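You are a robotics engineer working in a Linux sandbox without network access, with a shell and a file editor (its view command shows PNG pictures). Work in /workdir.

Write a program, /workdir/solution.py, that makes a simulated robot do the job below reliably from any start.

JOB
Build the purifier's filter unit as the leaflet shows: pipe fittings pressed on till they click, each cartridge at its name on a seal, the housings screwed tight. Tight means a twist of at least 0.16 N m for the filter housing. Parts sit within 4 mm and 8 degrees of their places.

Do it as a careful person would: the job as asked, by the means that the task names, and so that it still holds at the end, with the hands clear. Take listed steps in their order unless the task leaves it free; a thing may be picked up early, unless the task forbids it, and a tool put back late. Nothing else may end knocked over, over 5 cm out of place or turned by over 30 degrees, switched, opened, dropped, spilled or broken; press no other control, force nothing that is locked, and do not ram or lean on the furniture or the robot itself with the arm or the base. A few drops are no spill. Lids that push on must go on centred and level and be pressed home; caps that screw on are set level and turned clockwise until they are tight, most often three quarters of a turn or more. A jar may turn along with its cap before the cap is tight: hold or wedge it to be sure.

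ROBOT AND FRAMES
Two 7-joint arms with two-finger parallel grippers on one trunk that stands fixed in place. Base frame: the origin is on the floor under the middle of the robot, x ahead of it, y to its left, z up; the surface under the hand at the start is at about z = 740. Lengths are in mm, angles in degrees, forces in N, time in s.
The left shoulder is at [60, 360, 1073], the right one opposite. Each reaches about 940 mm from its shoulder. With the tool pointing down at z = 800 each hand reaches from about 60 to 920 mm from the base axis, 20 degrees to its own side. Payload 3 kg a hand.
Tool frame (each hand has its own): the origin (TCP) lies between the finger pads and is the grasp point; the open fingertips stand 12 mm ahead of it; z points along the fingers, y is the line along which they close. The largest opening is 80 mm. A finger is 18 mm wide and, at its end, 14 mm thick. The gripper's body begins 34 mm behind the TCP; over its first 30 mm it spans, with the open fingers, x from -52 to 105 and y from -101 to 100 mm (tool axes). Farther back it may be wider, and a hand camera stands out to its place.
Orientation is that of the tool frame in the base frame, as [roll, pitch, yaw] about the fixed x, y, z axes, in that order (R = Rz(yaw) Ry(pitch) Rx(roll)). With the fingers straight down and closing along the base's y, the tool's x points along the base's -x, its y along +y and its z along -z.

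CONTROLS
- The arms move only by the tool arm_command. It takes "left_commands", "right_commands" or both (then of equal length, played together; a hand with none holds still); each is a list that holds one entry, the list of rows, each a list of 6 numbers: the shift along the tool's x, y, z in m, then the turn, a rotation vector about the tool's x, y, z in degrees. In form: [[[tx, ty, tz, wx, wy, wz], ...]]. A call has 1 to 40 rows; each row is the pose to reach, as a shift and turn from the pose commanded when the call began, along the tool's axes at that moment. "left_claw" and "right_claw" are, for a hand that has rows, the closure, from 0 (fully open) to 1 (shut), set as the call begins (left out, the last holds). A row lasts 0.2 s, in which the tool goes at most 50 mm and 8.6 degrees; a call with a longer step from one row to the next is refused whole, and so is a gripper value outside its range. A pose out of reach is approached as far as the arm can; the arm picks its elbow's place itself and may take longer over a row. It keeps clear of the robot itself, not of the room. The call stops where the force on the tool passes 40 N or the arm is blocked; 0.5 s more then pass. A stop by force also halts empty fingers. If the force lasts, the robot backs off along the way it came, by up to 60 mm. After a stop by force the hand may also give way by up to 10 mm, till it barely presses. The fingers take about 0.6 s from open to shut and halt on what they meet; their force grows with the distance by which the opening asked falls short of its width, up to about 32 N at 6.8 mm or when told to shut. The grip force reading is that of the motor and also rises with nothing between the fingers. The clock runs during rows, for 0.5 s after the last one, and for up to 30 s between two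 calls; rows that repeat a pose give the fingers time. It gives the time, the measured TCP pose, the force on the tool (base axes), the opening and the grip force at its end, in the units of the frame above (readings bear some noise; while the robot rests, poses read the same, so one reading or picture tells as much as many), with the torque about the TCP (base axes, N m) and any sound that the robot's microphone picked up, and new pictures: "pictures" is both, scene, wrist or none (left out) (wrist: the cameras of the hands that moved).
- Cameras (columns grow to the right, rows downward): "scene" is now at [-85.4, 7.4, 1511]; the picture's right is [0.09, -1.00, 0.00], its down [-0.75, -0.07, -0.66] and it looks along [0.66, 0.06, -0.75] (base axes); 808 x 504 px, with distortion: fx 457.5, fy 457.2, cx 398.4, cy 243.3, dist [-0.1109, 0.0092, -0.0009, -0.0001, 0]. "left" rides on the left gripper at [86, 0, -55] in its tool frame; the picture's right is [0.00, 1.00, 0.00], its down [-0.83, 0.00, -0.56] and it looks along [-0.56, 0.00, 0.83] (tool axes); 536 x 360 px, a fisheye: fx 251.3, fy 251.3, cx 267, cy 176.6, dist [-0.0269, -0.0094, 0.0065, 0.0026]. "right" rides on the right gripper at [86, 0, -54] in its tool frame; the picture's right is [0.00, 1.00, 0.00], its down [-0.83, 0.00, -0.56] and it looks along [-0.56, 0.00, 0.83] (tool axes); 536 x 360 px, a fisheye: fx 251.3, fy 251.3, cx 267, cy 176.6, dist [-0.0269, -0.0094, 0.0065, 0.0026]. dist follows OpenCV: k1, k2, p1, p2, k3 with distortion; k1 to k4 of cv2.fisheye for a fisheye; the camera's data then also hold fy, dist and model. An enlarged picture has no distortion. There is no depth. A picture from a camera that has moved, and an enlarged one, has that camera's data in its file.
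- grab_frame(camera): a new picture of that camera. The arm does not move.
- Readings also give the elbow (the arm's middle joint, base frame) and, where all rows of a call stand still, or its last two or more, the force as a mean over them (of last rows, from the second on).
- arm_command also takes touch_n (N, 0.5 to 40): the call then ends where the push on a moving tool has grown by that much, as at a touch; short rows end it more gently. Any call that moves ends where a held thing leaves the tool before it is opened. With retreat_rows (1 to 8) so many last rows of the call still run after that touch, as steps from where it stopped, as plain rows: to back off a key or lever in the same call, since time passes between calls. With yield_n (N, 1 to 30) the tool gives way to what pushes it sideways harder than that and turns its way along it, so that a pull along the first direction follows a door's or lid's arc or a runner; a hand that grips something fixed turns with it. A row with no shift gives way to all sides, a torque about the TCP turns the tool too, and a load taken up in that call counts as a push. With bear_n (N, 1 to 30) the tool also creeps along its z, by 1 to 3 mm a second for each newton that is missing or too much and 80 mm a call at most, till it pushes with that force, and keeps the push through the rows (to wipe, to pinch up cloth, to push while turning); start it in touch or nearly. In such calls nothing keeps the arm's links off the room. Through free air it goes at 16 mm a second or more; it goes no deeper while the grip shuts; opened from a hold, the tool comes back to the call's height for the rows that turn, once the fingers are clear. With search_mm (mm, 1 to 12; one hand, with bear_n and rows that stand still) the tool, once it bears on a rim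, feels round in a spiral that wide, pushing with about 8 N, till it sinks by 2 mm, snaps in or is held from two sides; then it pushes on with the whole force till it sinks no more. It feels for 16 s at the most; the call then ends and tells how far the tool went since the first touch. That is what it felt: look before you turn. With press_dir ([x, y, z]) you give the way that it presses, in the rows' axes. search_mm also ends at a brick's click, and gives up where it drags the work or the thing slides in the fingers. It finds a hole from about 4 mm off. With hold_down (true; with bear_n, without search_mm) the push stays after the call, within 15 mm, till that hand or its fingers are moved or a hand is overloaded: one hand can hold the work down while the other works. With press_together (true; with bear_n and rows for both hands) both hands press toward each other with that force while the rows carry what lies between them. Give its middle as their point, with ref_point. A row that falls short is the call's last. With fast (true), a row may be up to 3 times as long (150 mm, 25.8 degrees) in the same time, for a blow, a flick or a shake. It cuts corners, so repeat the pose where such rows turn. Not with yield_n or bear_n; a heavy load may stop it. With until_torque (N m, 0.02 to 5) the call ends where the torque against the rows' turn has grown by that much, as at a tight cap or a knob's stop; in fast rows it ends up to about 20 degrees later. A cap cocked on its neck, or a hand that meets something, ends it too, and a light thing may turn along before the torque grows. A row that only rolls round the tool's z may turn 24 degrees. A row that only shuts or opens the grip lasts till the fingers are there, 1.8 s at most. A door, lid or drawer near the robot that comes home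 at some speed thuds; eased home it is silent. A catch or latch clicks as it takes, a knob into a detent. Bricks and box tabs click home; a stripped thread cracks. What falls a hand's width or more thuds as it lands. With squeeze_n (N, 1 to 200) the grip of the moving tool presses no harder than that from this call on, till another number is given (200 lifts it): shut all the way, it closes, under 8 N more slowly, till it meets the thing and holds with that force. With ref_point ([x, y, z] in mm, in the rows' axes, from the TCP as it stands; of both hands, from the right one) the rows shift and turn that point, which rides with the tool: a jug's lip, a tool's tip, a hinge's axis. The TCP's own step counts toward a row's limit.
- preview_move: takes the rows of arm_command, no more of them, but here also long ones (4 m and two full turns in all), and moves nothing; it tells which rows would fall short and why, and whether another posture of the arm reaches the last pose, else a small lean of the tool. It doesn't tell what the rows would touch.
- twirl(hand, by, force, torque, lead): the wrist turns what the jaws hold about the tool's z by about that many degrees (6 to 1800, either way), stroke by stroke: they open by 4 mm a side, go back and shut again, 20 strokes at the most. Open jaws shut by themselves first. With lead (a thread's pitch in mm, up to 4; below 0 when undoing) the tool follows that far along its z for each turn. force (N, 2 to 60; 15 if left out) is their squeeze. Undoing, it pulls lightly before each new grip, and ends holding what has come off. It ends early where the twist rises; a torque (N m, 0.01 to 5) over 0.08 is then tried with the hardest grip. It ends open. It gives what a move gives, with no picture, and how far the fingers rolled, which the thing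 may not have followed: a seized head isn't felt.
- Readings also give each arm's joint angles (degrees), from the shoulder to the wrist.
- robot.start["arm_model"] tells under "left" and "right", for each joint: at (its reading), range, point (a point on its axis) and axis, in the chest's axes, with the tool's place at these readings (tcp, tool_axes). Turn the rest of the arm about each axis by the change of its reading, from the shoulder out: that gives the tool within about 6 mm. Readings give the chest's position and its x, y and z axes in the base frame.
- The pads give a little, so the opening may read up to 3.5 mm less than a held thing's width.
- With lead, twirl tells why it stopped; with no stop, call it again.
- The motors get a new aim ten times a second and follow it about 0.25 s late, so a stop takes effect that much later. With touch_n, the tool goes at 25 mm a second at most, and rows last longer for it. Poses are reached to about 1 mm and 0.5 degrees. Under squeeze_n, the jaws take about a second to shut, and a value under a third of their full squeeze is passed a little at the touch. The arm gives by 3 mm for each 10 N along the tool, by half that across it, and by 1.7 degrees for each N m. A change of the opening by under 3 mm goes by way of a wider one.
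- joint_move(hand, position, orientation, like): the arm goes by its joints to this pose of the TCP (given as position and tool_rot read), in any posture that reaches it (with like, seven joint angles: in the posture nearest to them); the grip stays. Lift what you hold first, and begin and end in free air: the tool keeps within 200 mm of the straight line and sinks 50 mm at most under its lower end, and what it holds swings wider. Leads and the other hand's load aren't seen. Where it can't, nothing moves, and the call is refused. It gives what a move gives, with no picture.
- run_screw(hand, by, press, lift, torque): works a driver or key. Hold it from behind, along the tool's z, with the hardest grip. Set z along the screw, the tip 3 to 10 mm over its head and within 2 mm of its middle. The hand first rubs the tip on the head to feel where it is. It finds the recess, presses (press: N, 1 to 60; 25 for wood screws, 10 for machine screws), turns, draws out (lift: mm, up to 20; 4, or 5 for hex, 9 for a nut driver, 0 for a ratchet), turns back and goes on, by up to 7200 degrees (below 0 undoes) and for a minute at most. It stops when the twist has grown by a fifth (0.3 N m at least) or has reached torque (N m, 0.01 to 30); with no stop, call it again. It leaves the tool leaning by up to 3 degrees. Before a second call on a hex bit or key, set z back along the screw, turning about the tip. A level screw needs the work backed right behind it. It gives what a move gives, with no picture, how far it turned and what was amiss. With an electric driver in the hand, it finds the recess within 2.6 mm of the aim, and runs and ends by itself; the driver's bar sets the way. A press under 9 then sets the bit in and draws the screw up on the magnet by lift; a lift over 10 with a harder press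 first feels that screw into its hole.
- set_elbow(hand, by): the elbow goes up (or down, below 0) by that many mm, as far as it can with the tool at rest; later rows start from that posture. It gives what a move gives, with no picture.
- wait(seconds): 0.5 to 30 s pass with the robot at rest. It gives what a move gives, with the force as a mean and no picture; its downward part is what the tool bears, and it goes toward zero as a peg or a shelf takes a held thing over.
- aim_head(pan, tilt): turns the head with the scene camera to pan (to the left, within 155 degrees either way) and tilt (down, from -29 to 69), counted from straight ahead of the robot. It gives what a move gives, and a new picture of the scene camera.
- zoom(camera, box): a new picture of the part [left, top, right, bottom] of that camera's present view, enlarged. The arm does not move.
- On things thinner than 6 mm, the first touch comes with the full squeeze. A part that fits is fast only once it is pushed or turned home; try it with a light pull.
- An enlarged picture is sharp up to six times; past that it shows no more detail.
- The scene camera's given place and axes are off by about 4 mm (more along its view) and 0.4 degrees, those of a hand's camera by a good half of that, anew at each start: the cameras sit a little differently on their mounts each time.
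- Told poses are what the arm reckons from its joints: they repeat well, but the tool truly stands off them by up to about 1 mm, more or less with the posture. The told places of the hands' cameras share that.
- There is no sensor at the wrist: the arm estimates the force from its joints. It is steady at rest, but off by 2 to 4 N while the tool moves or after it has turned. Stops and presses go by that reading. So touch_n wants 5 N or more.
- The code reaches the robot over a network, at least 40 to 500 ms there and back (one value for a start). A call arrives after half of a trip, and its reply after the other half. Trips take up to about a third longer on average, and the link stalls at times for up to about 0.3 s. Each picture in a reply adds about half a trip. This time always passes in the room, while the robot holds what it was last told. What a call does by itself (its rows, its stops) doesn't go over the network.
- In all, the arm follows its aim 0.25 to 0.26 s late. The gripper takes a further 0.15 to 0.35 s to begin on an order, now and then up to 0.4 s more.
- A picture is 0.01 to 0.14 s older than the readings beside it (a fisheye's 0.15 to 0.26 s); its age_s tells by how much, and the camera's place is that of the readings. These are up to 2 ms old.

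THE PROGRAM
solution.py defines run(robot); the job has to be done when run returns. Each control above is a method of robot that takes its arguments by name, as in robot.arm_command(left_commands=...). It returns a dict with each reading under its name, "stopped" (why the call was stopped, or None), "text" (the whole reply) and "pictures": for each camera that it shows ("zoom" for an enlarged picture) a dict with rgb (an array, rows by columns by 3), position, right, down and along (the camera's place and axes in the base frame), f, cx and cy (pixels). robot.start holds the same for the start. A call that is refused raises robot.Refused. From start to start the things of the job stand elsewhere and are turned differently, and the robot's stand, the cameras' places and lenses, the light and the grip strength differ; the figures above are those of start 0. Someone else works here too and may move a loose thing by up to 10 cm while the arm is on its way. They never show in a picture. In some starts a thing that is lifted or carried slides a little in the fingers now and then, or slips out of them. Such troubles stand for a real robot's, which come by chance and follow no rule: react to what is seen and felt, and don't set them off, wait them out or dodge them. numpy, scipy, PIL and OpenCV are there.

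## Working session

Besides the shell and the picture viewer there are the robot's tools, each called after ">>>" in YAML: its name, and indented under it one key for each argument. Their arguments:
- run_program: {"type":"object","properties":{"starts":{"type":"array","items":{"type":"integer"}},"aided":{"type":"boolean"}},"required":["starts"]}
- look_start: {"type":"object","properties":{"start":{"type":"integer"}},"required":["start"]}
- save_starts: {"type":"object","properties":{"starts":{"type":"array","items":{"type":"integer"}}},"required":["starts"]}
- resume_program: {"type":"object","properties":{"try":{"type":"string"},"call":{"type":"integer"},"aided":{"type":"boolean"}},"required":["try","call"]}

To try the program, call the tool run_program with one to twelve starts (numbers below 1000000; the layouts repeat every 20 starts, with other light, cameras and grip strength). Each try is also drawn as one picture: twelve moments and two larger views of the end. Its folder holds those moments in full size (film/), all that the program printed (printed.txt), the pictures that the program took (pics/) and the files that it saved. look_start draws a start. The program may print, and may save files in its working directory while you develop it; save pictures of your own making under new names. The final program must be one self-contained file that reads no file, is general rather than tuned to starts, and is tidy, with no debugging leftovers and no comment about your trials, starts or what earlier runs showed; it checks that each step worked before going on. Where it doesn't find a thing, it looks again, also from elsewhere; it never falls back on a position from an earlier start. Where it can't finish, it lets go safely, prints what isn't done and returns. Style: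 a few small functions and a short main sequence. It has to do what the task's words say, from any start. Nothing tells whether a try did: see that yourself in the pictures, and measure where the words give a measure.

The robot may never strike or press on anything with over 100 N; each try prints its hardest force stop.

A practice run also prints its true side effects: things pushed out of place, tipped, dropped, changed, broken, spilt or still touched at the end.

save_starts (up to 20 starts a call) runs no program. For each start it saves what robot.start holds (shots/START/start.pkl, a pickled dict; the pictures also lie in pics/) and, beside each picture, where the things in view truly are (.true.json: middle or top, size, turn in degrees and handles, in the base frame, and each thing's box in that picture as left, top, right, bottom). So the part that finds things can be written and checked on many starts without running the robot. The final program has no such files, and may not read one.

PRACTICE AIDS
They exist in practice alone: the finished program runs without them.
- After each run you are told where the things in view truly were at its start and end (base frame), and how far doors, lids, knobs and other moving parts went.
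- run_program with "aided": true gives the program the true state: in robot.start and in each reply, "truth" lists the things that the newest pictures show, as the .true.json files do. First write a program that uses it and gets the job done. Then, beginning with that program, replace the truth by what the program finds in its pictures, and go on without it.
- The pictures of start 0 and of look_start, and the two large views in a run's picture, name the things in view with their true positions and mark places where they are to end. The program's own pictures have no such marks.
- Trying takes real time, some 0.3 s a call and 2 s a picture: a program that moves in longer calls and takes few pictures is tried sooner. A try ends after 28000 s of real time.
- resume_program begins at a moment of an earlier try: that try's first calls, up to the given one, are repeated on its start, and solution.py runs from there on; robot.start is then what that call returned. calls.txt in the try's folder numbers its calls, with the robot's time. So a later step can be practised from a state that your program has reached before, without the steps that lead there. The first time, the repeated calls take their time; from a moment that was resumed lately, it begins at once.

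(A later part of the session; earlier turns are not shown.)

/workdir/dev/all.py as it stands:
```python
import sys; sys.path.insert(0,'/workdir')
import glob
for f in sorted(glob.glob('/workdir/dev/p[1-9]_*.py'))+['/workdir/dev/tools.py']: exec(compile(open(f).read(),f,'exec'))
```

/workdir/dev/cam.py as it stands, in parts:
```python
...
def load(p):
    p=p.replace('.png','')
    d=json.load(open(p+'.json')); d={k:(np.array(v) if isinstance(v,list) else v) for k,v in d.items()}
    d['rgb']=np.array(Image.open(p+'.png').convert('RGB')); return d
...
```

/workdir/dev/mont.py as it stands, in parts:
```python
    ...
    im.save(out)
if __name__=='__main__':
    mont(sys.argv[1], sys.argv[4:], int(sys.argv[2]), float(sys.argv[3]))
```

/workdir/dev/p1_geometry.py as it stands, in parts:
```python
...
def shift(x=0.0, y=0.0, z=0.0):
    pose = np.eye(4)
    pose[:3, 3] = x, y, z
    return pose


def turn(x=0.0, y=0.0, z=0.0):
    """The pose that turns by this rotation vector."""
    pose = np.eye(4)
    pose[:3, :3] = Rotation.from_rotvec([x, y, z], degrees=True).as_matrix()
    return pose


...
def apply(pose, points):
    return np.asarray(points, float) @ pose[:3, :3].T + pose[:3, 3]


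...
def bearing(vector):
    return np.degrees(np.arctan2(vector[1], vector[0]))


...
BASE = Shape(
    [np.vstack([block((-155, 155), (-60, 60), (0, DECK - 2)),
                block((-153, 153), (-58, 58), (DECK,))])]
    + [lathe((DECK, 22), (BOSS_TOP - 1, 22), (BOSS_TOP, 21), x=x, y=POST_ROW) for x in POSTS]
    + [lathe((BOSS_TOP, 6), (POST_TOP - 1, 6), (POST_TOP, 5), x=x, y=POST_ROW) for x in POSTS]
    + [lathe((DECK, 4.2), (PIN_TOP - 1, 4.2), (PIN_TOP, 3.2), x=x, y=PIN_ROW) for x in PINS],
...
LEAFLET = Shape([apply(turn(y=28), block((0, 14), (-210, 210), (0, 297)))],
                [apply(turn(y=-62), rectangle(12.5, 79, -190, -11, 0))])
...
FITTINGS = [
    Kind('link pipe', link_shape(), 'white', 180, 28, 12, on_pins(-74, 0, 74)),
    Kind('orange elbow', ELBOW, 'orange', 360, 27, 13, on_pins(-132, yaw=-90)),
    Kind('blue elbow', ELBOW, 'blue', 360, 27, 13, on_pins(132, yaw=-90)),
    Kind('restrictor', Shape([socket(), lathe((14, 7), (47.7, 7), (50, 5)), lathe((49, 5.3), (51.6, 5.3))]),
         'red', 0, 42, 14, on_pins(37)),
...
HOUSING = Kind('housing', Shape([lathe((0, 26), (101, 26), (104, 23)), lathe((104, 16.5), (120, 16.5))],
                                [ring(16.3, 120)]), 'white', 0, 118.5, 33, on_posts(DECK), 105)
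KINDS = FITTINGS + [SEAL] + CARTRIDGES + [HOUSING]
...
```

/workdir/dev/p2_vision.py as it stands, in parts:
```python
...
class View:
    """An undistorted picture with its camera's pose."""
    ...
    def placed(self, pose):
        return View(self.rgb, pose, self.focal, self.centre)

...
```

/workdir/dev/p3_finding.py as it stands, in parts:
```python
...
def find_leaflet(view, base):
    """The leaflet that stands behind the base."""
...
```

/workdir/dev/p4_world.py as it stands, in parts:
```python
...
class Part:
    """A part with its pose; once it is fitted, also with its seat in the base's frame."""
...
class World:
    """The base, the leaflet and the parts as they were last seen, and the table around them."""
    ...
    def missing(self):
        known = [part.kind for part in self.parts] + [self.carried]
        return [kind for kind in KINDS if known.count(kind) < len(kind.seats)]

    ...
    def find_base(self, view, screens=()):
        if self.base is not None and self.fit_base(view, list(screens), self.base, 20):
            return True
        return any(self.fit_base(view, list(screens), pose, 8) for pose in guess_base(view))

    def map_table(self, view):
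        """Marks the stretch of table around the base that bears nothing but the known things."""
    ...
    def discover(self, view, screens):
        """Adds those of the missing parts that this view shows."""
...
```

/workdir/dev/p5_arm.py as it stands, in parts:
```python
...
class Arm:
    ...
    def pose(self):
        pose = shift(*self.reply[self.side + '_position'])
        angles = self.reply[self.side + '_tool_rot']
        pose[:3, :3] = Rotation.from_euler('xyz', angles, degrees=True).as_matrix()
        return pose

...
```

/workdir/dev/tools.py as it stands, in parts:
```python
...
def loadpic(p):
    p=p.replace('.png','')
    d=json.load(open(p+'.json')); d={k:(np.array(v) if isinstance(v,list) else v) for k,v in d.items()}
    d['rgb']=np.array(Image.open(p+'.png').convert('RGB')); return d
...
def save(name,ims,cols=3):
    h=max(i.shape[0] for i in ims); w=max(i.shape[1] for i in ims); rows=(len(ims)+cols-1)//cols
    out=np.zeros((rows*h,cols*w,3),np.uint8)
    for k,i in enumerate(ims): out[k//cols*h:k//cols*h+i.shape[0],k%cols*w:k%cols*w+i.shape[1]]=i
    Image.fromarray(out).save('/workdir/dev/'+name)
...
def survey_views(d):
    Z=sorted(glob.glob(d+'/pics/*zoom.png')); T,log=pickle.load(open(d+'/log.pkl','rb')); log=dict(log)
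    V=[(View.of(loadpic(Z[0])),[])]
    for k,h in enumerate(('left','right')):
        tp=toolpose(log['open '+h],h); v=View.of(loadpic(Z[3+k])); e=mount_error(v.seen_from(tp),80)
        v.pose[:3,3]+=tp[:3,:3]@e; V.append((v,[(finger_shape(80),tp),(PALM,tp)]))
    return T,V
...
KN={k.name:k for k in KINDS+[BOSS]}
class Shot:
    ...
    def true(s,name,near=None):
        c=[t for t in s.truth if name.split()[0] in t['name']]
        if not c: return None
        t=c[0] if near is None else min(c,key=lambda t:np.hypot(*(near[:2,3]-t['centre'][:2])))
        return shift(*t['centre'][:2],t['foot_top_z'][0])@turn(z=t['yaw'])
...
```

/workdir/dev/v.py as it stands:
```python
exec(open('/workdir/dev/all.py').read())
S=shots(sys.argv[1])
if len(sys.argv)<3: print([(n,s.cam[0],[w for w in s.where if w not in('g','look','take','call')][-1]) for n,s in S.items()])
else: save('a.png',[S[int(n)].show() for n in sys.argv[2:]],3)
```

>>> run_program:
  starts: [0,1,3,18]
  aided: true

```text
start 0: the program ran to its end; ended at 312 s after 153 calls; force stops 0; side effects: none; picture: runs/011_start0/film.png
truly, at the start (base frame, mm): filter base middle [683.0, 13.0, 774.0], turned -90.0 degrees; rubber seal middle [479.0, 130.0, 745.0], turned -145.0 degrees; sediment cartridge middle [569.0, -233.0, 776.0], turned -21.0 degrees; rubber seal middle [568.0, -41.0, 745.0], turned 40.0 degrees; carbon cartridge middle [527.0, 293.0, 776.0], turned -108.0 degrees; rubber seal middle [557.0, 177.0, 745.0], turned -178.0 degrees; membrane cartridge middle [583.0, 84.0, 776.0], turned 85.0 degrees; rubber seal middle [405.0, -273.0, 745.0], turned 121.0 degrees; mineral cartridge middle [648.0, -281.0, 776.0], turned -151.0 degrees; filter housing middle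 [653.0, 265.0, 800.0], turned -149.0 degrees; filter housing middle [745.0, -219.0, 800.0], turned -83.0 degrees; filter housing middle [743.0, 238.0, 800.0], turned -101.0 degrees; filter housing middle [838.0, -296.0, 800.0], turned -135.0 degrees; link pipe middle [528.0, -103.0, 757.0], turned 5.0 degrees; link pipe middle [426.0, 12.0, 757.0], turned 24.0 degrees; link pipe middle [470.0, -103.0, 757.0], turned -95.0 degrees
truly, at the end (base frame, mm): filter base middle [683.0, 13.0, 774.0], turned -90.0 degrees; rubber seal middle [479.0, 130.0, 745.0], turned -145.0 degrees; sediment cartridge middle [569.0, -233.0, 776.0], turned -21.0 degrees; rubber seal middle [568.0, -41.0, 745.0], turned 40.0 degrees; carbon cartridge middle [527.0, 293.0, 776.0], turned -108.0 degrees; rubber seal middle [557.0, 177.0, 745.0], turned -178.0 degrees; membrane cartridge middle [583.0, 84.0, 776.0], turned 85.0 degrees; rubber seal middle [405.0, -273.0, 745.0], turned 121.0 degrees; mineral cartridge middle [648.0, -281.0, 776.0], turned -151.0 degrees; filter housing middle [421.0, 21.0, 800.0], turned -179.0 degrees; filter housing middle [419.0, -141.0, 800.0], turned -69.0 degrees; filter housing middle [743.0, 238.0, 800.0], turned -101.0 degrees; filter housing middle [838.0, -296.0, 800.0], turned -135.0 degrees; link pipe middle [641.0, 13.0, 785.0], turned 90.0 degrees; link pipe middle [641.0, 87.0, 785.0], turned 90.0 degrees; link pipe middle [641.0, -61.0, 785.0], turned -91.0 degrees
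3, 6.7, 16.4] 11.6  ['heard: snap']
[76 167s]   pushed [0.19 0.44 1.41] heard: snap
   seat link pipe [0.6 0.1 2.6] [-0.   0.  -0.7] 0.88
fitted: link pipe
[82 174s] PICK housing right [ 746. -220.] -> [ 420. -140.  740.] cost 10 tilt 0 yaw 60->75
[92 193s]   gripped gap 32.9 ('err', array([ 0.4, -0.5]))
[95 198s]   load [ -0.59   0.19 119.09] tilt 0.2 sup 0.72 ('err', array([0.7, 0. , 0.1]), 'true tilt', 0)
[99 207s]   load [ -0.58   0.3  119.45] tilt 0.4 sup 0.78 ('err', array([0.4, 0.3, 0.2]), 'true tilt', 0)
[100 208s]   lined up [ 419.85 -140.39  859.45] ('base err', array([-0.1, -0.7,  0.2]), np.float64(0.2))
[101 210s]   call {'touch_n': 5} [419.0, -140.4, 859.1] [-1.2, -1.2, 0.5] 32.9 stopped in row 3 (right hand): the force on the tool changed by as much as  []
[104 212s] PICK housing left [655. 266.] -> [420.  20. 740.] cost 10 tilt 0 yaw -60->-90
[113 230s]   gripped gap 33.1 ('err', array([-0.6, -0.4]))
[116 235s]   load [ -0.4   -0.65 118.85] tilt 0.2 sup 0.86 ('err', array([-0.5, -0.8,  0.1]), 'true tilt', 0)
[120 244s]   load [ -0.49  -0.6  118.78] tilt 0.3 sup 0.76 ('err', array([-0.4, -1.1, -0.3]), 'true tilt', 0)
[121 246s]   lined up [419.92  20.31 858.79] ('base err', array([-0.1, -0.7,  0.2]), np.float64(0.2))
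[122 248s]   call {'touch_n': 5} [420.4, 20.1, 858.9] [-1.4, -0.9, 0.0] 33.1 stopped in row 3 (left hand): the force on the tool changed by as much as w []
[125 250s] PICK orange elbow right [ 771. -152.] -> [640. 144. 768.] cost 51 tilt 0 yaw -209->0
[135 274s]   gripped gap 12.0 None
[139 283s]   load [-0.1  -0.06 27.24] tilt 0.2 sup 0.93 None
[142 289s]   load [ 0.84  0.1  26.59] tilt 0.1 sup 0.97 None
[143 291s]   lined up [642.57 145.13 794.32] ('base err', array([ 0.9,  0.2, -0.3]), np.float64(0.0))
[144 292s]   call {'touch_n': 6} [642.6, 145.3, 795.5] [-0.5, -1.9, 4.3] 12.0  ['heard: snap']
[145 294s]   pushed [0.13 0.27 1.18] heard: snap
   seat orange elbow [ 0.2 -0.1  1.3] [-0.  -0.  -0.7] 0.94
fitted: orange elbow
setback: the blue elbow cannot be moved
setback: the blue elbow cannot be moved
setback: the blue elbow cannot be moved
setback: the blue elbow cannot be moved
setback: the blue elbow cannot be moved
setback: the blue elbow cannot be moved
setback: the blue elbow cannot be moved
stopped (too many setbacks); not fitted: blue elbow, restrictor, seal, seal, seal, seal, sediment cartridge, carbon cartridge, membrane cartridge, mineral cartridge, housing, housing, housing, housing
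[153 312s] end; real 537 cpu 31

start 1: the program ran to its end; ended at 313 s after 133 calls; force stops 0; side effects: none; picture: runs/011_start1/film.png
truly, at the start (base frame, mm): filter base middle [682.0, -7.0, 774.0], turned -89.0 degrees; rubber seal middle [538.0, 144.0, 745.0], turned -72.0 degrees; sediment cartridge middle [555.0, -159.0, 776.0], turned 134.0 degrees; rubber seal middle [437.0, -247.0, 745.0], turned 74.0 degrees; carbon cartridge middle [676.0, 293.0, 776.0], turned -136.0 degrees; rubber seal middle [357.0, 158.0, 745.0], turned 156.0 degrees; membrane cartridge middle [661.0, 207.0, 776.0], turned -52.0 degrees; rubber seal middle [602.0, -327.0, 745.0], turned -56.0 degrees; mineral cartridge middle [752.0, -299.0, 776.0], turned -157.0 degrees; filter housing middle [766.0, 195.0, 800.0], turned -101.0 degrees; filter housing middle [615.0, -253.0, 800.0], turned 131.0 degrees; filter housing middle [781.0, 300.0, 800.0], turned -169.0 degrees; filter housing middle [839.0, -330.0, 800.0], turned 79.0 degrees; link pipe middle [518.0, 89.0, 757.0], turned -142.0 degrees; link pipe middle [469.0, -109.0, 757.0], turned 68.0 degrees; link pipe middle [383.0, -127.0, 757.0], turned -63.0 degrees
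truly, at the end (base frame, mm): filter base middle [681.0, -7.0, 774.0], turned -89.0 degrees; rubber seal middle [538.0, 144.0, 745.0], turned -72.0 degrees; sediment cartridge middle [530.0, 60.0, 776.0], turned 134.0 degrees; rubber seal middle [437.0, -247.0, 745.0], turned 74.0 degrees; carbon cartridge middle [676.0, 293.0, 776.0], turned -136.0 degrees; rubber seal middle [357.0, 158.0, 745.0], turned 156.0 degrees; membrane cartridge middle [661.0, 207.0, 776.0], turned -52.0 degrees; rubber seal middle [602.0, -327.0, 745.0], turned -56.0 degrees; mineral cartridge middle [451.0, 219.0, 776.0], turned -172.0 degrees; filter housing middle [766.0, 195.0, 800.0], turned -101.0 degrees; filter housing middle [615.0, -253.0, 800.0], turned 131.0 degrees; filter housing middle [781.0, 300.0, 800.0], turned -169.0 degrees; filter housing middle [839.0, -330.0, 800.0], turned 79.0 degrees; link pipe middle [638.0, 66.0, 785.0], turned -88.0 degrees; link pipe middle [640.0, -82.0, 785.0], turned 91.0 degrees; link pipe middle [639.0, -8.0, 785.0], turned -89.0 degrees
, array([ 0. , -0.6,  1.5]), 'true tilt', 0)
[78 191s]   lined up [530.38  57.94 801.93] ('base err', array([ 0.7, -1.1, -0.1]), np.float64(0.2))
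[79 192s]   call {'touch_n': 5} [530.5, 57.2, 803.0] [-0.2, 2.1, 1.0] 35.6 stopped in row 3 (left hand): the force on the tool changed by as much as w []
[82 196s] PICK link pipe left [ 468. -109.] -> [642. -83. 768.] cost 19 tilt 0 yaw -112->-89
[90 213s]   gripped gap 11.6 ('err', array([-0.3, -0.6]))
[93 218s]   load [ 0.63  0.16 27.1 ] tilt 0.0 sup 0.91 ('err', array([ 0.7, -0.4,  1.1]), 'true tilt', 0)
[96 225s]   load [ 0.67  0.13 26.85] tilt 0.1 sup 0.92 ('err', array([ 0.5, -0. ,  0.9]), 'true tilt', 0)
[97 227s]   lined up [642.35 -82.99 795.03] ('base err', array([ 0.9, -0.6,  0.2]), np.float64(0.2))
[98 229s]   call {'touch_n': 6} [642.6, -83.4, 805.4] [-1.5, 0.9, -0.1] 11.6 stopped in row 4 (left hand): the force on the tool changed by as much as w []
[100 239s]   call {'bear_n': 20, 'search_mm': 4} [640.5, -83.0, 795.9] [-0.1, 1.2, 0.1] 11.6 stopped in row 6 (left hand): it sank and bears again, or is held from two  ['heard: snap']
[100 239s]   pushed [-1.85 -0.01  0.87] heard: snap
   seat link pipe [0.6 0.2 2.2] [-0.  0.  0.] 0.9
fitted: link pipe
[105 247s] PICK mineral cartridge right [ 752. -302.] -> [450. 220. 740.] cost 26 tilt 0 yaw -240->-255
[116 275s]   gripped gap 35.2 ('err', array([-1.2,  1.1]))
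[119 282s]   load [ 0.73 -0.18 62.45] tilt 0.1 sup 0.93 ('err', array([-0.6,  0.5,  0.4]), 'true tilt', 0)
[123 291s]   load [ 1.32 -0.13 62.19] tilt 0.5 sup 0.96 ('err', array([-1.4, -0.1,  0.1]), 'true tilt', 0)
[124 293s]   lined up [449.9  220.54 802.2 ] ('base err', array([ 0.9, -1.4, -0.1]), np.float64(-0.1))
[125 295s]   call {'touch_n': 5} [450.1, 221.2, 802.7] [0.0, -0.6, 0.0] 35.2 stopped in row 3 (right hand): the force on the tool changed by as much as  []
[129 298s] PICK orange elbow right [ 746. -200.] -> [638. 123. 768.] cost 66 tilt 15 yaw 46->1
setback: things stand otherwise than planned
setback: the orange elbow cannot be moved
setback: the orange elbow cannot be moved
setback: the orange elbow cannot be moved
setback: the orange elbow cannot be moved
setback: the orange elbow cannot be moved
setback: the orange elbow cannot be moved
stopped (too many setbacks); not fitted: orange elbow, blue elbow, restrictor, seal, seal, seal, seal, sediment cartridge, carbon cartridge, membrane cartridge, mineral cartridge, housing, housing, housing, housing
[133 313s] end; real 527 cpu 29

start 3: the program ran to its end; ended at 691 s after 372 calls; force stops 0; side effects: none; picture: runs/011_start3/film.png
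truly, at the start (base frame, mm): filter base middle [797.0, 44.0, 774.0], turned -89.0 degrees; rubber seal middle [519.0, 167.0, 745.0], turned 114.0 degrees; sediment cartridge middle [664.0, -126.0, 776.0], turned -121.0 degrees; rubber seal middle [551.0, -209.0, 745.0], turned -37.0 degrees; carbon cartridge middle [704.0, 333.0, 776.0], turned -23.0 degrees; rubber seal middle [657.0, 254.0, 745.0], turned 92.0 degrees; membrane cartridge middle [677.0, 185.0, 776.0], turned 7.0 degrees; rubber seal middle [603.0, -227.0, 745.0], turned -176.0 degrees; mineral cartridge middle [713.0, -258.0, 776.0], turned 18.0 degrees; filter housing middle [756.0, 249.0, 800.0], turned -84.0 degrees; filter housing middle [761.0, -177.0, 800.0], turned -172.0 degrees; filter housing middle [808.0, 354.0, 800.0], turned 100.0 degrees; filter housing middle [847.0, -182.0, 800.0], turned -171.0 degrees; link pipe middle [680.0, 28.0, 757.0], turned -10.0 degrees; link pipe middle [686.0, 107.0, 757.0], turned 78.0 degrees; link pipe middle [546.0, -25.0, 757.0], turned 110.0 degrees
truly, at the end (base frame, mm): filter base middle [711.0, 43.0, 774.0], turned -81.0 degrees; rubber seal middle [519.0, 167.0, 745.0], turned 114.0 degrees; sediment cartridge middle [420.0, 229.0, 776.0], turned -121.0 degrees; rubber seal middle [551.0, -209.0, 745.0], turned -37.0 degrees; carbon cartridge middle [704.0, 333.0, 776.0], turned -23.0 degrees; rubber seal middle [657.0, 254.0, 745.0], turned 92.0 degrees; membrane cartridge middle [389.0, 43.0, 776.0], turned -112.0 degrees; rubber seal middle [603.0, -227.0, 745.0], turned -176.0 degrees; mineral cartridge middle [459.0, -100.0, 776.0], turned 32.0 degrees; filter housing middle [410.0, -260.0, 800.0], turned -129.0 degrees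; filter housing middle [339.0, 148.0, 800.0], turned -112.0 degrees; filter housing middle [808.0, 354.0, 800.0], turned 100.0 degrees; filter housing middle [847.0, -182.0, 800.0], turned -171.0 degrees; link pipe middle [670.0, 36.0, 785.0], turned -81.0 degrees; link pipe middle [682.0, -37.0, 785.0], turned 100.0 degrees; link pipe middle [658.0, 109.0, 785.0], turned 99.0 degrees
uch as  []
[295 545s] PICK orange elbow left [528.  29.] -> [648. 167. 769.] cost 31 tilt 0 yaw -90->-171
[303 564s]   gripped gap 11.8 None
[306 570s]   load [-1.09  0.06 28.35] tilt 0.2 sup 0.96 None
[309 576s]   load [-1.34  0.13 28.6 ] tilt 0.1 sup 0.94 None
[310 578s]   lined up [648.5  166.08 796.73] ('base err', array([-1.3, -0.9,  0.1]), np.float64(0.2))
[311 579s]   call {'touch_n': 6} [648.1, 166.5, 804.0] [-0.3, 1.7, -0.5] 11.8 stopped in row 4 (left hand): the force on the tool changed by as much as w []
[312 581s]   call {'bear_n': 20} [647.4, 166.0, 795.7] [-9.4, 3.2, 18.4] 11.8  ['heard: snap']
[312 581s]   pushed [-1.1  -0.08 -1.03] heard: snap
   seat orange elbow [-0.1 -0.4  0. ] [ 0.   0.  -0.3] 0.79
fitted: orange elbow
[322 596s] PICK blue elbow left [869. 258.] -> [530.  20. 740.] cost 75 tilt -30 yaw -132->-90
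[331 618s]   gripped gap 15.2 None
[335 624s]   load [-12.09   0.13  22.44] tilt 0.4 sup 0.94 None
[339 632s]   load [-11.53  -0.15  21.68] tilt 0.6 sup 1.00 None
[340 633s]   lined up [529.83  19.14 764.55] ('base err', array([-0.6, -0.3,  1. ]), np.float64(-0.1))
[341 634s]   call {'touch_n': 5} [529.8, 19.7, 766.0] [-1.7, -1.1, 0.3] 15.2 stopped in row 3 (left hand): the force on the tool changed by as much as w []
[344 636s] PICK blue elbow right [530.  19.] -> [689. -94. 769.] cost 28 tilt 0 yaw 90->-171
[354 658s]   gripped gap 12.2 None
[357 665s]   load [-0.76  0.14 28.71] tilt 0.2 sup 0.94 None
[360 671s]   load [-0.44  0.15 28.5 ] tilt 0.1 sup 0.97 None
[361 673s]   lined up [690.64 -94.23 796.57] ('base err', array([-0.9, -0.3,  0.1]), np.float64(0.4))
[362 674s]   call {'touch_n': 6} [690.0, -94.0, 804.9] [0.3, -1.3, 1.0] 11.8 stopped in row 4 (right hand): the force on the tool changed by as much as  []
[363 676s]   call {'bear_n': 20} [690.5, -94.6, 796.2] [-1.9, -4.0, 7.4] 11.8  ['heard: snap']
[363 676s]   pushed [-0.14 -0.37 -0.37] heard: snap
   seat blue elbow [-0.2  0.2 -0.3] [-0.  -0.   1.3] 0.9
fitted: blue elbow
setback: the restrictor cannot be moved
setback: the restrictor cannot be moved
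setback: the restrictor cannot be moved
setback: the restrictor cannot be moved
setback: the restrictor cannot be moved
setback: the restrictor cannot be moved
setback: the restrictor cannot be moved
stopped (too many setbacks); not fitted: restrictor, seal, seal, seal, seal, sediment cartridge, carbon cartridge, membrane cartridge, mineral cartridge, housing, housing, housing, housing
[372 691s] end; real 1150 cpu 87

start 18: the program ran to its end; ended at 375 s after 215 calls; force stops 2, the hardest at 40 N; side effects: none; picture: runs/011_start18/film.png
truly, at the start (base frame, mm): filter base middle [738.0, 96.0, 774.0], turned 91.0 degrees; rubber seal middle [529.0, 229.0, 745.0], turned -176.0 degrees; sediment cartridge middle [644.0, -106.0, 776.0], turned -84.0 degrees; rubber seal middle [534.0, -14.0, 745.0], turned 7.0 degrees; carbon cartridge middle [698.0, 425.0, 776.0], turned -162.0 degrees; rubber seal middle [545.0, 359.0, 745.0], turned 133.0 degrees; membrane cartridge middle [620.0, 229.0, 776.0], turned -64.0 degrees; rubber seal middle [598.0, -200.0, 745.0], turned -65.0 degrees; mineral cartridge middle [800.0, -183.0, 776.0], turned 99.0 degrees; filter housing middle [674.0, 318.0, 800.0], turned 151.0 degrees; filter housing middle [713.0, -134.0, 800.0], turned -69.0 degrees; filter housing middle [799.0, 380.0, 800.0], turned 30.0 degrees; filter housing middle [926.0, -171.0, 800.0], turned -87.0 degrees; link pipe middle [495.0, 160.0, 757.0], turned 7.0 degrees; link pipe middle [568.0, 141.0, 757.0], turned 24.0 degrees; link pipe middle [522.0, 56.0, 757.0], turned 14.0 degrees
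truly, at the end (base frame, mm): filter base middle [738.0, 96.0, 774.0], turned 91.0 degrees; rubber seal middle [529.0, 229.0, 745.0], turned -176.0 degrees; sediment cartridge middle [644.0, -106.0, 776.0], turned -84.0 degrees; rubber seal middle [534.0, -14.0, 745.0], turned 7.0 degrees; carbon cartridge middle [698.0, 425.0, 776.0], turned -162.0 degrees; rubber seal middle [545.0, 359.0, 745.0], turned 133.0 degrees; membrane cartridge middle [620.0, 229.0, 776.0], turned -64.0 degrees; rubber seal middle [598.0, -200.0, 745.0], turned -65.0 degrees; mineral cartridge middle [800.0, -183.0, 776.0], turned 99.0 degrees; filter housing middle [674.0, 318.0, 800.0], turned 151.0 degrees; filter housing middle [713.0, -134.0, 800.0], turned -69.0 degrees; filter housing middle [799.0, 380.0, 800.0], turned 30.0 degrees; filter housing middle [926.0, -171.0, 800.0], turned -87.0 degrees; link pipe middle [369.0, 160.0, 757.0], turned -90.0 degrees; link pipe middle [781.0, 22.0, 785.0], turned 90.0 degrees; link pipe middle [780.0, 96.0, 785.0], turned 90.0 degrees
 row 3 (left hand): the force on the tool passed its limit at 40  []
setback: no grasp leads to the seat
[148 270s] PICK link pipe left [370. 160.] -> [370. 160. 740.] cost 0 tilt 0 yaw -90->-90
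[156 282s]   gripped gap 11.5 ('err', array([-0.1, -1.7]))
[159 286s]   load [ 0.37  0.   27.92] tilt 0.2 sup 0.93 ('err', array([-0.1, -0.9, -0. ]), 'true tilt', 0)
[163 294s]   load [ 0.41  0.08 27.79] tilt 0.3 sup 0.95 ('err', array([-0.4, -1. ,  0.4]), 'true tilt', 0)
[164 296s]   lined up [370.02 159.72 767.79] ('base err', array([-0. , -1.3, -0.6]), np.float64(-0.2))
[165 297s]   call {'touch_n': 5} [370.6, 160.1, 768.3] [0.7, 1.0, 2.0] 11.5 stopped in row 3 (left hand): the force on the tool changed by as much as w []
setback: no grasp leads to the seat
[170 303s] PICK link pipe left [371. 160.] -> [370. 160. 740.] cost 0 tilt 0 yaw -90->-90
[178 316s]   call {'left_claw': 1.0} [369.8, 160.5, 768.7] [-0.2, -0.1, 1.4] 11.5 stopped in row 1 (left hand): the force on the tool passed its limit at 40  []
[178 316s]   gripped gap 11.5 ('err', array([-0.6, -0.8]))
[181 320s]   load [-0.1   0.05 28.02] tilt 0.2 sup 0.50 ('err', array([ 0.2, -1.6, 12.5]), 'true tilt', 0)
[185 328s]   load [-0.38  0.03 28.18] tilt 0.2 sup 0.47 ('err', array([ 0.5, -1.4, 12.1]), 'true tilt', 0)
[186 329s]   lined up [369.83 160.35 768.18] ('base err', array([-0. , -1.3, -0.6]), np.float64(-0.2))
[187 331s]   call {'touch_n': 5} [369.8, 159.8, 771.4] [-0.8, 0.8, -0.8] 12.0 stopped in row 3 (left hand): the force on the tool changed by as much as w []
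setback: no grasp leads to the seat
[192 336s] PICK link pipe left [371. 161.] -> [370. 160. 740.] cost 0 tilt 0 yaw -89->-90
[200 349s]   gripped gap 11.5 ('err', array([ 0.4, -1.3]))
[203 353s]   load [ 0.35  0.04 27.53] tilt 0.5 sup 0.93 ('err', array([ 0. , -0.9, -0.1]), 'true tilt', 0)
[207 362s]   load [ 0.37  0.08 27.41] tilt 0.3 sup 0.95 ('err', array([ 0.1, -0.9,  0.5]), 'true tilt', 0)
[208 363s]   lined up [370.01 159.73 767.41] ('base err', array([-0. , -1.3, -0.6]), np.float64(-0.2))
[209 364s]   call {'touch_n': 5} [370.4, 159.5, 767.8] [-0.3, -0.3, -0.6] 11.5 stopped in row 3 (left hand): the force on the tool changed by as much as w []
setback: no grasp leads to the seat
stopped (too many setbacks); not fitted: link pipe, orange elbow, blue elbow, restrictor, seal, seal, seal, seal, sediment cartridge, carbon cartridge, membrane cartridge, mineral cartridge, housing, housing, housing, housing
[215 375s] end; real 661 cpu 41
```

```bash
cd /workdir
for s in 0 1 18; do echo == $s; grep -v "load \[\|touch_n\|lined up" runs/011_start$s/printed.txt | cut -c1-170 | head -42; done
```

```text
== 0
[12 29s] PICK link pipe right [425.  13.] -> [641.  87. 767.] cost 22 tilt 0 yaw 23->-270
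[20 62s]   gripped gap 11.6 ('err', array([ 0.7, -0.3]))
[29 79s]   call {'bear_n': 20} [641.2, 87.5, 796.1] [-10.3, -8.3, 21.1] 11.6  ['heard: snap']
[29 79s]   pushed [ 0.07 -0.26  1.47] heard: snap
   seat link pipe [-0.3 -0.1  1.9] [-0.  -0.  -0.2] 0.9
fitted: link pipe
[35 88s] PICK link pipe right [ 529. -104.] -> [641.  14. 769.] cost 36 tilt 0 yaw 5->-270
[43 103s]   gripped gap 11.6 ('err', array([ 0.9, -0.3]))
[52 121s]   call {'bear_n': 20} [641.2, 14.0, 795.5] [-4.8, -3.1, 3.3] 11.6  ['heard: snap']
[52 121s]   pushed [-0.14 -0.14  1.2 ] heard: snap
   seat link pipe [-0.3  0.   2. ] [ 0. -0.  0.] 0.91
fitted: link pipe
[58 128s] PICK link pipe left [ 471. -103.] -> [642. -60. 768.] cost 19 tilt 0 yaw -95->-90
[67 151s]   gripped gap 11.6 ('err', array([ 0.1, -1.3]))
[76 167s]   call {'bear_n': 20} [641.1, -62.2, 795.9] [-3.3, 6.7, 16.4] 11.6  ['heard: snap']
[76 167s]   pushed [0.19 0.44 1.41] heard: snap
   seat link pipe [0.6 0.1 2.6] [-0.   0.  -0.7] 0.88
fitted: link pipe
[82 174s] PICK housing right [ 746. -220.] -> [ 420. -140.  740.] cost 10 tilt 0 yaw 60->75
[92 193s]   gripped gap 32.9 ('err', array([ 0.4, -0.5]))
[104 212s] PICK housing left [655. 266.] -> [420.  20. 740.] cost 10 tilt 0 yaw -60->-90
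[113 230s]   gripped gap 33.1 ('err', array([-0.6, -0.4]))
[125 250s] PICK orange elbow right [ 771. -152.] -> [640. 144. 768.] cost 51 tilt 0 yaw -209->0
[135 274s]   gripped gap 12.0 None
[145 294s]   pushed [0.13 0.27 1.18] heard: snap
   seat orange elbow [ 0.2 -0.1  1.3] [-0.  -0.  -0.7] 0.94
fitted: orange elbow
setback: the blue elbow cannot be moved
setback: the blue elbow cannot be moved
setback: the blue elbow cannot be moved
setback: the blue elbow cannot be moved
setback: the blue elbow cannot be moved
setback: the blue elbow cannot be moved
setback: the blue elbow cannot be moved
stopped (too many setbacks); not fitted: blue elbow, restrictor, seal, seal, seal, seal, sediment cartridge, carbon cartridge, membrane cartridge, mineral cartridge, hous
[153 312s] end; real 537 cpu 31
== 1
[13 34s] PICK link pipe right [517.  88.] -> [638.  66. 767.] cost 19 tilt 0 yaw 38->-268
[22 72s]   gripped gap 11.6 ('err', array([0. , 0.8]))
[31 92s]   call {'bear_n': 20} [637.9, 67.5, 795.3] [-11.1, -9.3, 20.4] 11.6  ['heard: snap']
[31 92s]   pushed [ 0.22 -0.31  1.06] heard: snap
   seat link pipe [-0.4  0.2  2.1] [-0.  -0.   0.6] 0.88
fitted: link pipe
[37 102s] PICK link pipe left [ 383. -128.] -> [640.  -6. 767.] cost 26 tilt 0 yaw -62->-89
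[47 128s]   gripped gap 11.6 ('err', array([ 0.1, -1.5]))
[56 148s]   call {'bear_n': 20} [640.5, -8.7, 795.5] [-5.3, 4.4, 8.2] 11.6  ['heard: snap']
[56 148s]   pushed [-0.23  0.89  1.39] heard: snap
   seat link pipe [0.6 0.2 2. ] [-0.   0.  -0.2] 0.89
fitted: link pipe
[62 157s] PICK sediment cartridge left [ 555. -159.] -> [530.  60. 740.] cost 7 tilt 0 yaw -75->-75
[70 174s]   gripped gap 35.6 ('err', array([ 0.8, -1.9]))
[82 196s] PICK link pipe left [ 468. -109.] -> [642. -83. 768.] cost 19 tilt 0 yaw -112->-89
[90 213s]   gripped gap 11.6 ('err', array([-0.3, -0.6]))
[100 239s]   call {'bear_n': 20, 'search_mm': 4} [640.5, -83.0, 795.9] [-0.1, 1.2, 0.1] 11.6 stopped in row 6 (left hand): it sank and bears again, or is held from two  [
[100 239s]   pushed [-1.85 -0.01  0.87] heard: snap
   seat link pipe [0.6 0.2 2.2] [-0.  0.  0.] 0.9
fitted: link pipe
[105 247s] PICK mineral cartridge right [ 752. -302.] -> [450. 220. 740.] cost 26 tilt 0 yaw -240->-255
[116 275s]   gripped gap 35.2 ('err', array([-1.2,  1.1]))
[129 298s] PICK orange elbow right [ 746. -200.] -> [638. 123. 768.] cost 66 tilt 15 yaw 46->1
setback: things stand otherwise than planned
setback: the orange elbow cannot be moved
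setback: the orange elbow cannot be moved
setback: the orange elbow cannot be moved
setback: the orange elbow cannot be moved
setback: the orange elbow cannot be moved
setback: the orange elbow cannot be moved
stopped (too many setbacks); not fitted: orange elbow, blue elbow, restrictor, seal, seal, seal, seal, sediment cartridge, carbon cartridge, membrane cartridge, mineral c
[133 313s] end; real 527 cpu 29
== 18
[13 29s] PICK link pipe left [569. 140.] -> [782.  21. 767.] cost 46 tilt 15 yaw -156->-89
[22 67s]   gripped gap 11.5 ('err', array([-1.4, -1.2]))
[31 83s]   call {'bear_n': 20} [780.8, 20.8, 795.6] [-13.9, 7.5, 20.3] 11.5  ['heard: snap']
[31 83s]   pushed [0.11 0.59 1.73] heard: snap
   seat link pipe [ 0.4 -0.1  1.8] [-0.   0.  -0.4] 0.85
fitted: link pipe
[37 90s] PICK link pipe left [519.  54.] -> [779.  95. 768.] cost 35 tilt 0 yaw -167->-89
[45 105s]   gripped gap 11.5 ('err', array([-1.7,  0.2]))
[54 122s]   call {'bear_n': 20} [779.8, 95.1, 796.5] [-10.6, 6.4, 20.6] 11.5  ['heard: snap']
[54 122s]   pushed [-0.05  0.3   1.7 ] heard: snap
   seat link pipe [ 0.4 -0.1  2. ] [-0.   0.  -0.3] 0.9
fitted: link pipe
[60 129s] PICK link pipe left [494. 159.] -> [370. 160. 740.] cost 6 tilt 0 yaw 7->-90
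[68 145s]   gripped gap 11.5 ('err', array([0.5, 0.1]))
setback: no grasp leads to the seat
[82 169s] PICK link pipe left [370. 161.] -> [370. 160. 740.] cost 0 tilt 0 yaw -90->-90
[90 182s]   gripped gap 11.5 ('err', array([-0.2, -1.8]))
setback: no grasp leads to the seat
[104 202s] PICK link pipe left [370. 160.] -> [370. 160. 740.] cost 0 tilt 0 yaw -90->-90
[112 214s]   gripped gap 11.5 ('err', array([ 0.2, -1.7]))
setback: no grasp leads to the seat
[126 235s] PICK link pipe left [370. 160.] -> [370. 160. 740.] cost 0 tilt 0 yaw -90->-90
[134 248s]   gripped gap 11.3 ('err', array([ 0.3, -1.5]))
setback: no grasp leads to the seat
[148 270s] PICK link pipe left [370. 160.] -> [370. 160. 740.] cost 0 tilt 0 yaw -90->-90
[156 282s]   gripped gap 11.5 ('err', array([-0.1, -1.7]))
setback: no grasp leads to the seat
[170 303s] PICK link pipe left [371. 160.] -> [370. 160. 740.] cost 0 tilt 0 yaw -90->-90
[178 316s]   call {'left_claw': 1.0} [369.8, 160.5, 768.7] [-0.2, -0.1, 1.4] 11.5 stopped in row 1 (left hand): the force on the tool passed its limit at 40  []
[178 316s]   gripped gap 11.5 ('err', array([-0.6, -0.8]))
setback: no grasp leads to the seat
[192 336s] PICK link pipe left [371. 161.] -> [370. 160. 740.] cost 0 tilt 0 yaw -89->-90
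[200 349s]   gripped gap 11.5 ('err', array([ 0.4, -1.3]))
setback: no grasp leads to the seat
stopped (too many setbacks); not fitted: link pipe, orange elbow, blue elbow, restrictor, seal, seal, seal, seal, sediment cartridge, carbon cartridge, membrane cartridge
[215 375s] end; real 661 cpu 41
```

```bash
cd /workdir; python3 dev/v.py 011_start18 175 181 185 190; python3 - <<'EOF'
import pickle
L=pickle.load(open('/workdir/runs/011_start18/log.pkl','rb'))
for n,name,kw,r,st in L:
    if 176<=n<=189: print(n,name,{k:v for k,v in kw.items() if 'commands' not in k},r.get('t'),r.get('left_position'),r.get('left_wrist_force'),r.get('left_finger_gap'),r.get('left_gripper_force'),(r.get('stopped') or '')[:150],[ (t['centre'],t['tilt']) for t in r.get('truth',[]) if 'link' in t['name'] and t['centre'][0]<500])
EOF
```

```text
176 arm_command {} 313.1 [371.3, 160.4, 793.2] [0.9, 0.5, 1.3] 23.7 0.0  [([371.0, 161.0, 757.0], 0)]
177 arm_command {'touch_n': 8} 314.9 [369.8, 160.5, 768.3] [-1.0, 0.3, -0.1] 23.7 0.0  [([371.0, 161.0, 757.0], 0)]
178 arm_command {'left_claw': 1.0} 316.0 [369.8, 160.5, 768.7] [-0.2, -0.1, 1.4] 11.5 32.3 stopped in row 1 (left hand): the force on the tool passed its limit at 40 N (the readings are from after the stop); the commanded pose is now the mea [([369.0, 162.0, 757.0], 1)]
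179 arm_command {} 317.4 [369.6, 160.4, 788.1] [0.5, 0.2, 0.4] 12.0 0.7  [([369.0, 162.0, 765.0], 0)]
180 arm_command {} 319.6 [370.1, 160.5, 911.5] [0.3, -0.8, 0.0] 12.0 0.9  [([370.0, 162.0, 888.0], 0)]
181 zoom {'camera': 'left', 'box': [100, 0, 430, 330]} None None None None None  [([370.0, 162.0, 888.0], 0)]
182 arm_command {} 321.6 [370.2, 159.9, 911.1] [1.0, -0.6, 1.2] 12.0 1.0  [([370.0, 161.0, 888.0], 0)]
183 arm_command {'touch_n': 8} 327.0 [369.4, 159.7, 795.1] [-0.6, 0.1, -1.0] 12.0 0.1  [([369.0, 161.0, 772.0], 0)]
184 arm_command {'touch_n': 8} 328.2 [370.3, 160.9, 780.3] [-2.1, -0.4, 1.2] 12.0 1.0  [([370.0, 162.0, 757.0], 0)]
185 zoom {'camera': 'left', 'box': [149, 95, 376, 321]} None None None None None  [([370.0, 162.0, 757.0], 0)]
186 arm_command {} 329.3 [369.4, 159.4, 780.3] [-0.7, -0.9, 0.9] 12.0 0.5  [([369.0, 161.0, 757.0], 0)]
187 arm_command {'touch_n': 5} 330.6 [369.8, 159.8, 771.4] [-0.8, 0.8, -0.8] 12.0 0.9 stopped in row 3 (left hand): the force on the tool changed by as much as was asked; the commanded pose now lies on the row's line, as far along as th [([370.0, 161.0, 759.0], 0)]
188 arm_command {'left_claw': 0.7} 331.8 [370.0, 161.0, 771.4] [0.2, 1.0, -0.1] 23.9 0.1  [([371.0, 162.0, 757.0], 0)]
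189 arm_command {} 333.1 [370.6, 160.7, 801.8] [0.3, 0.7, -0.8] 23.9 0.1  [([371.0, 162.0, 757.0], 0)]
```

View /workdir/dev/a.png

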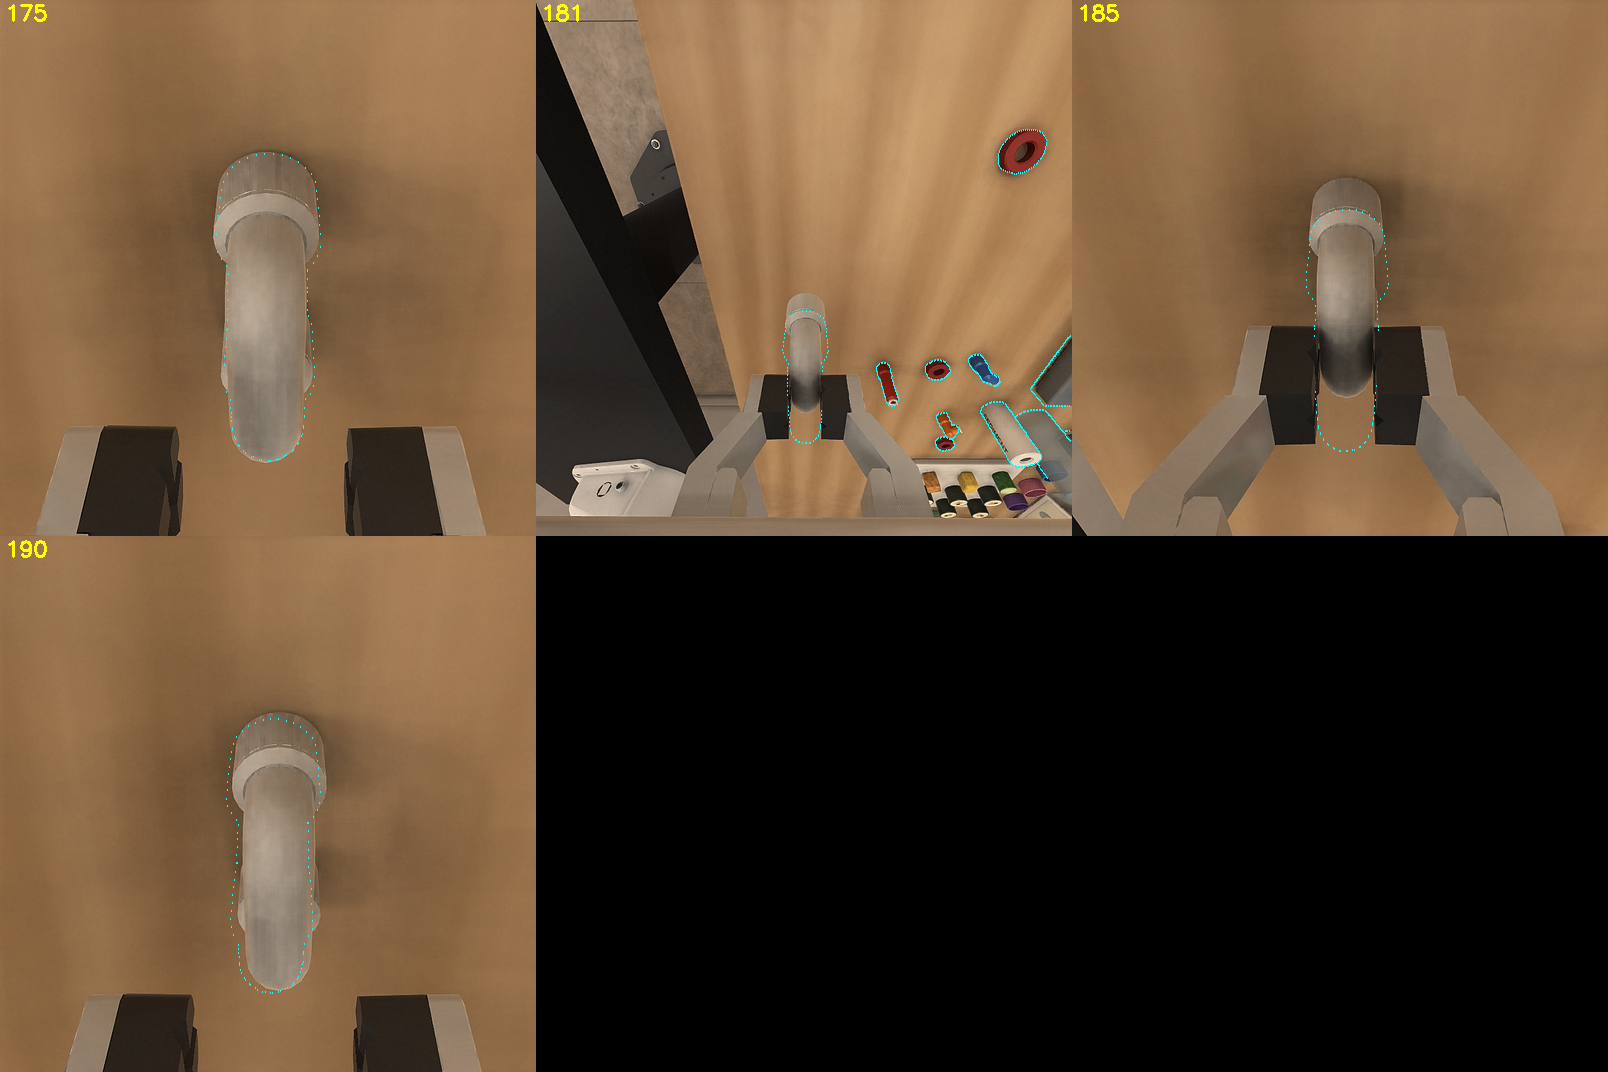

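```bash
cd /workdir; cat > dev/worlds.py <<'EOF'
exec(open('/workdir/dev/all.py').read())
def undist(p,up=2):
    Km=np.array([[p['f'],0,p['cx']],[0,p['fy'],p['cy']],[0,0,1.]]); h,w=p['rgb'].shape[:2]; N=Km.copy(); N[:2]*=up; N[1,1]=N[0,0]
    m=cv2.initUndistortRectifyMap(Km,np.array(p['dist'],float),None,N,(w*up,h*up),cv2.CV_32FC1)
    rgb=cv2.remap(p['rgb'],*m,cv2.INTER_CUBIC); q=dict(p,rgb=rgb,f=N[0,0],cx=N[0,2],cy=N[1,2]); return View.of(q)
W={}
for st in range(20):
    T=json.load(open(f'shots/{st}/pics/000_scene.true.json'))['things']; d=f'runs/006_start{st}'
    if glob.glob(d): T,V=survey_views(d)
    else: V=[(undist(loadpic(f'shots/{st}/pics/000_scene')),[])]
    w=World()
    for t in T:
        P=shift(*t['centre'][:2],740)@turn(z=t['yaw']); n=t['name']
        if 'base' in n: B=P
        else: w.parts.append(Part([k for k in KINDS if k.name in n][0],P))
    v=V[0][0]; w.base=B; w.find_base(v); v=v.placed(shift(*(B-w.base)[:3,3])@v.pose); w.base=B
    w.leaflet=find_leaflet(v,B); w.discover(v,[]); w.map_table(v)
    for u,scr in V[1:]:
        if w.missing(): w.discover(u,scr)
    print(st,[k.name for k in w.missing()],w.leaflet[:2,3].round(),round(bearing(w.leaflet[:,0])),[(p.kind.name[:4],p.pose[:2,3].round().tolist()) for p in w.parts if p.kind in FITTINGS[1:]],flush=True)
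    W[st]=(w.base,w.leaflet,[(p.kind.name,p.pose) for p in w.parts],w.clear)
pickle.dump(W,open('dev/worlds.pkl','wb'))
EOF
time python3 dev/worlds.py
```

```text
0 [] [829.  31.] 1 [('oran', [773.0, -156.0]), ('rest', [454.0, 221.0]), ('blue', [546.0, 25.0])]
1 [] [838. -16.] 1 [('rest', [421.0, 91.0]), ('blue', [780.0, -88.0]), ('oran', [750.0, -203.0])]
2 [] [812. 180.] 1 [('oran', [473.0, 39.0]), ('blue', [364.0, 51.0]), ('rest', [453.0, 334.0])]
3 [] [946.  54.] 1 [('rest', [901.0, -43.0]), ('oran', [692.0, -198.0]), ('blue', [869.0, 260.0])]
4 [] [890. 124.] 2 [('oran', [559.0, 135.0]), ('rest', [806.0, 75.0]), ('blue', [630.0, 421.0])]
5 [] [893. 124.] -1 [('rest', [847.0, 70.0]), ('oran', [463.0, 116.0]), ('blue', [658.0, 467.0])]
6 ['blue elbow'] [837. 134.] 1 [('oran', [513.0, 197.0]), ('rest', [468.0, -132.0])]
7 [] [839. 185.] 0 [('blue', [530.0, 411.0]), ('oran', [557.0, 300.0]), ('rest', [462.0, 80.0])]
8 [] [876.  62.] 5 [('blue', [565.0, 257.0]), ('oran', [582.0, 120.0]), ('rest', [700.0, -129.0])]
9 [] [881.  11.] 2 [('rest', [547.0, -128.0]), ('blue', [826.0, -57.0]), ('oran', [836.0, 122.0])]
10 [] [839. 135.] 0 [('oran', [356.0, -5.0]), ('rest', [615.0, -90.0]), ('blue', [629.0, 342.0])]
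11 [] [894.  46.] 1 [('rest', [581.0, 266.0]), ('blue', [876.0, 337.0]), ('oran', [486.0, -92.0])]
12 [] [828.  42.] -3 [('blue', [494.0, 290.0]), ('rest', [473.0, -117.0]), ('oran', [782.0, 158.0])]
13 [] [818.  35.] -1 [('blue', [604.0, -212.0]), ('oran', [607.0, -60.0]), ('rest', [600.0, 160.0])]
14 [] [828. 124.] 1 [('oran', [454.0, 208.0]), ('blue', [841.0, 393.0]), ('rest', [481.0, 25.0])]
15 [] [877.  30.] 3 [('blue', [586.0, 197.0]), ('oran', [582.0, 156.0]), ('rest', [658.0, -252.0])]
16 [] [840.  84.] 0 [('oran', [758.0, -238.0]), ('blue', [532.0, 276.0]), ('rest', [805.0, -2.0])]
17 [] [840.  33.] 0 [('oran', [360.0, -229.0]), ('rest', [578.0, 249.0]), ('blue', [400.0, 119.0])]
18 [] [847.  87.] 6 [('oran', [572.0, -125.0]), ('blue', [579.0, 0.0]), ('rest', [465.0, -15.0])]
19 [] [843. 161.] 2 [('blue', [575.0, 370.0]), ('oran', [825.0, -96.0]), ('rest', [502.0, 140.0])]
real	2m12.662s
user	2m20.745s
sys	0m14.892s
```

```bash
cd /workdir; cat > dev/sim.py <<'EOF'
exec(open('/workdir/dev/all.py').read())
W=pickle.load(open('/workdir/dev/worlds.pkl','rb'))
def world_of(st,noise=0,seed=0):
    b,l,parts,clear=W[st]; w=World(); w.base,w.leaflet,w.clear=b,l,clear; rng=np.random.default_rng(seed)
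    w.parts=[Part(KN[k],shift(*rng.normal(0,noise,2))@p) for k,p in parts]
    if st==6: w.parts.append(Part(KN['blue elbow'],shift(720,370,740)))
    return w
COL={'white':(255,255,255),'orange':(255,140,0),'blue':(40,90,255),'red':(230,0,0),'black':(0,0,0),'green':(0,190,0)}
def plot(w,extra=(),label=''):
    k=.55; im=np.full((int(800*k),int(960*k),3),90,np.uint8); y0=w.base[1,3]+480
    def px(p): return np.c_[(y0-p[:,1])*k,(1080-p[:,0])*k].astype(np.int32)
    for u,v in px(w.spots[w.clear]): cv2.circle(im,(u,v),4,(170,130,90),-1)
    for sh,P,c in [(BASE,w.base,(120,130,140)),(LEAFLET,w.leaflet,(220,220,200))]+[(p.kind.shape,p.pose,(170,220,230) if p.kind is HOUSING else COL[p.kind.colour]) for p in w.parts]:
        for s in sh.solids: cv2.fillConvexPoly(im,cv2.convexHull(px(apply(P,s))),c); sh is BASE and cv2.polylines(im,[cv2.convexHull(px(apply(P,s)))],True,(0,0,0))
    for sh,P in extra:
        for s in sh.solids: cv2.polylines(im,[cv2.convexHull(px(apply(P,s)))],True,(255,0,255))
    cv2.putText(im,label,(5,20),0,.6,(255,255,0),2); return im
if __name__=='__main__' and sys.argv[1]=='plot':
    save('a.png',[plot(world_of(int(s)),label=s) for s in sys.argv[2:]],3)
EOF
python3 dev/sim.py plot 0 1 3 4 5 9 12 16 18
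```

```text
(no output)
```

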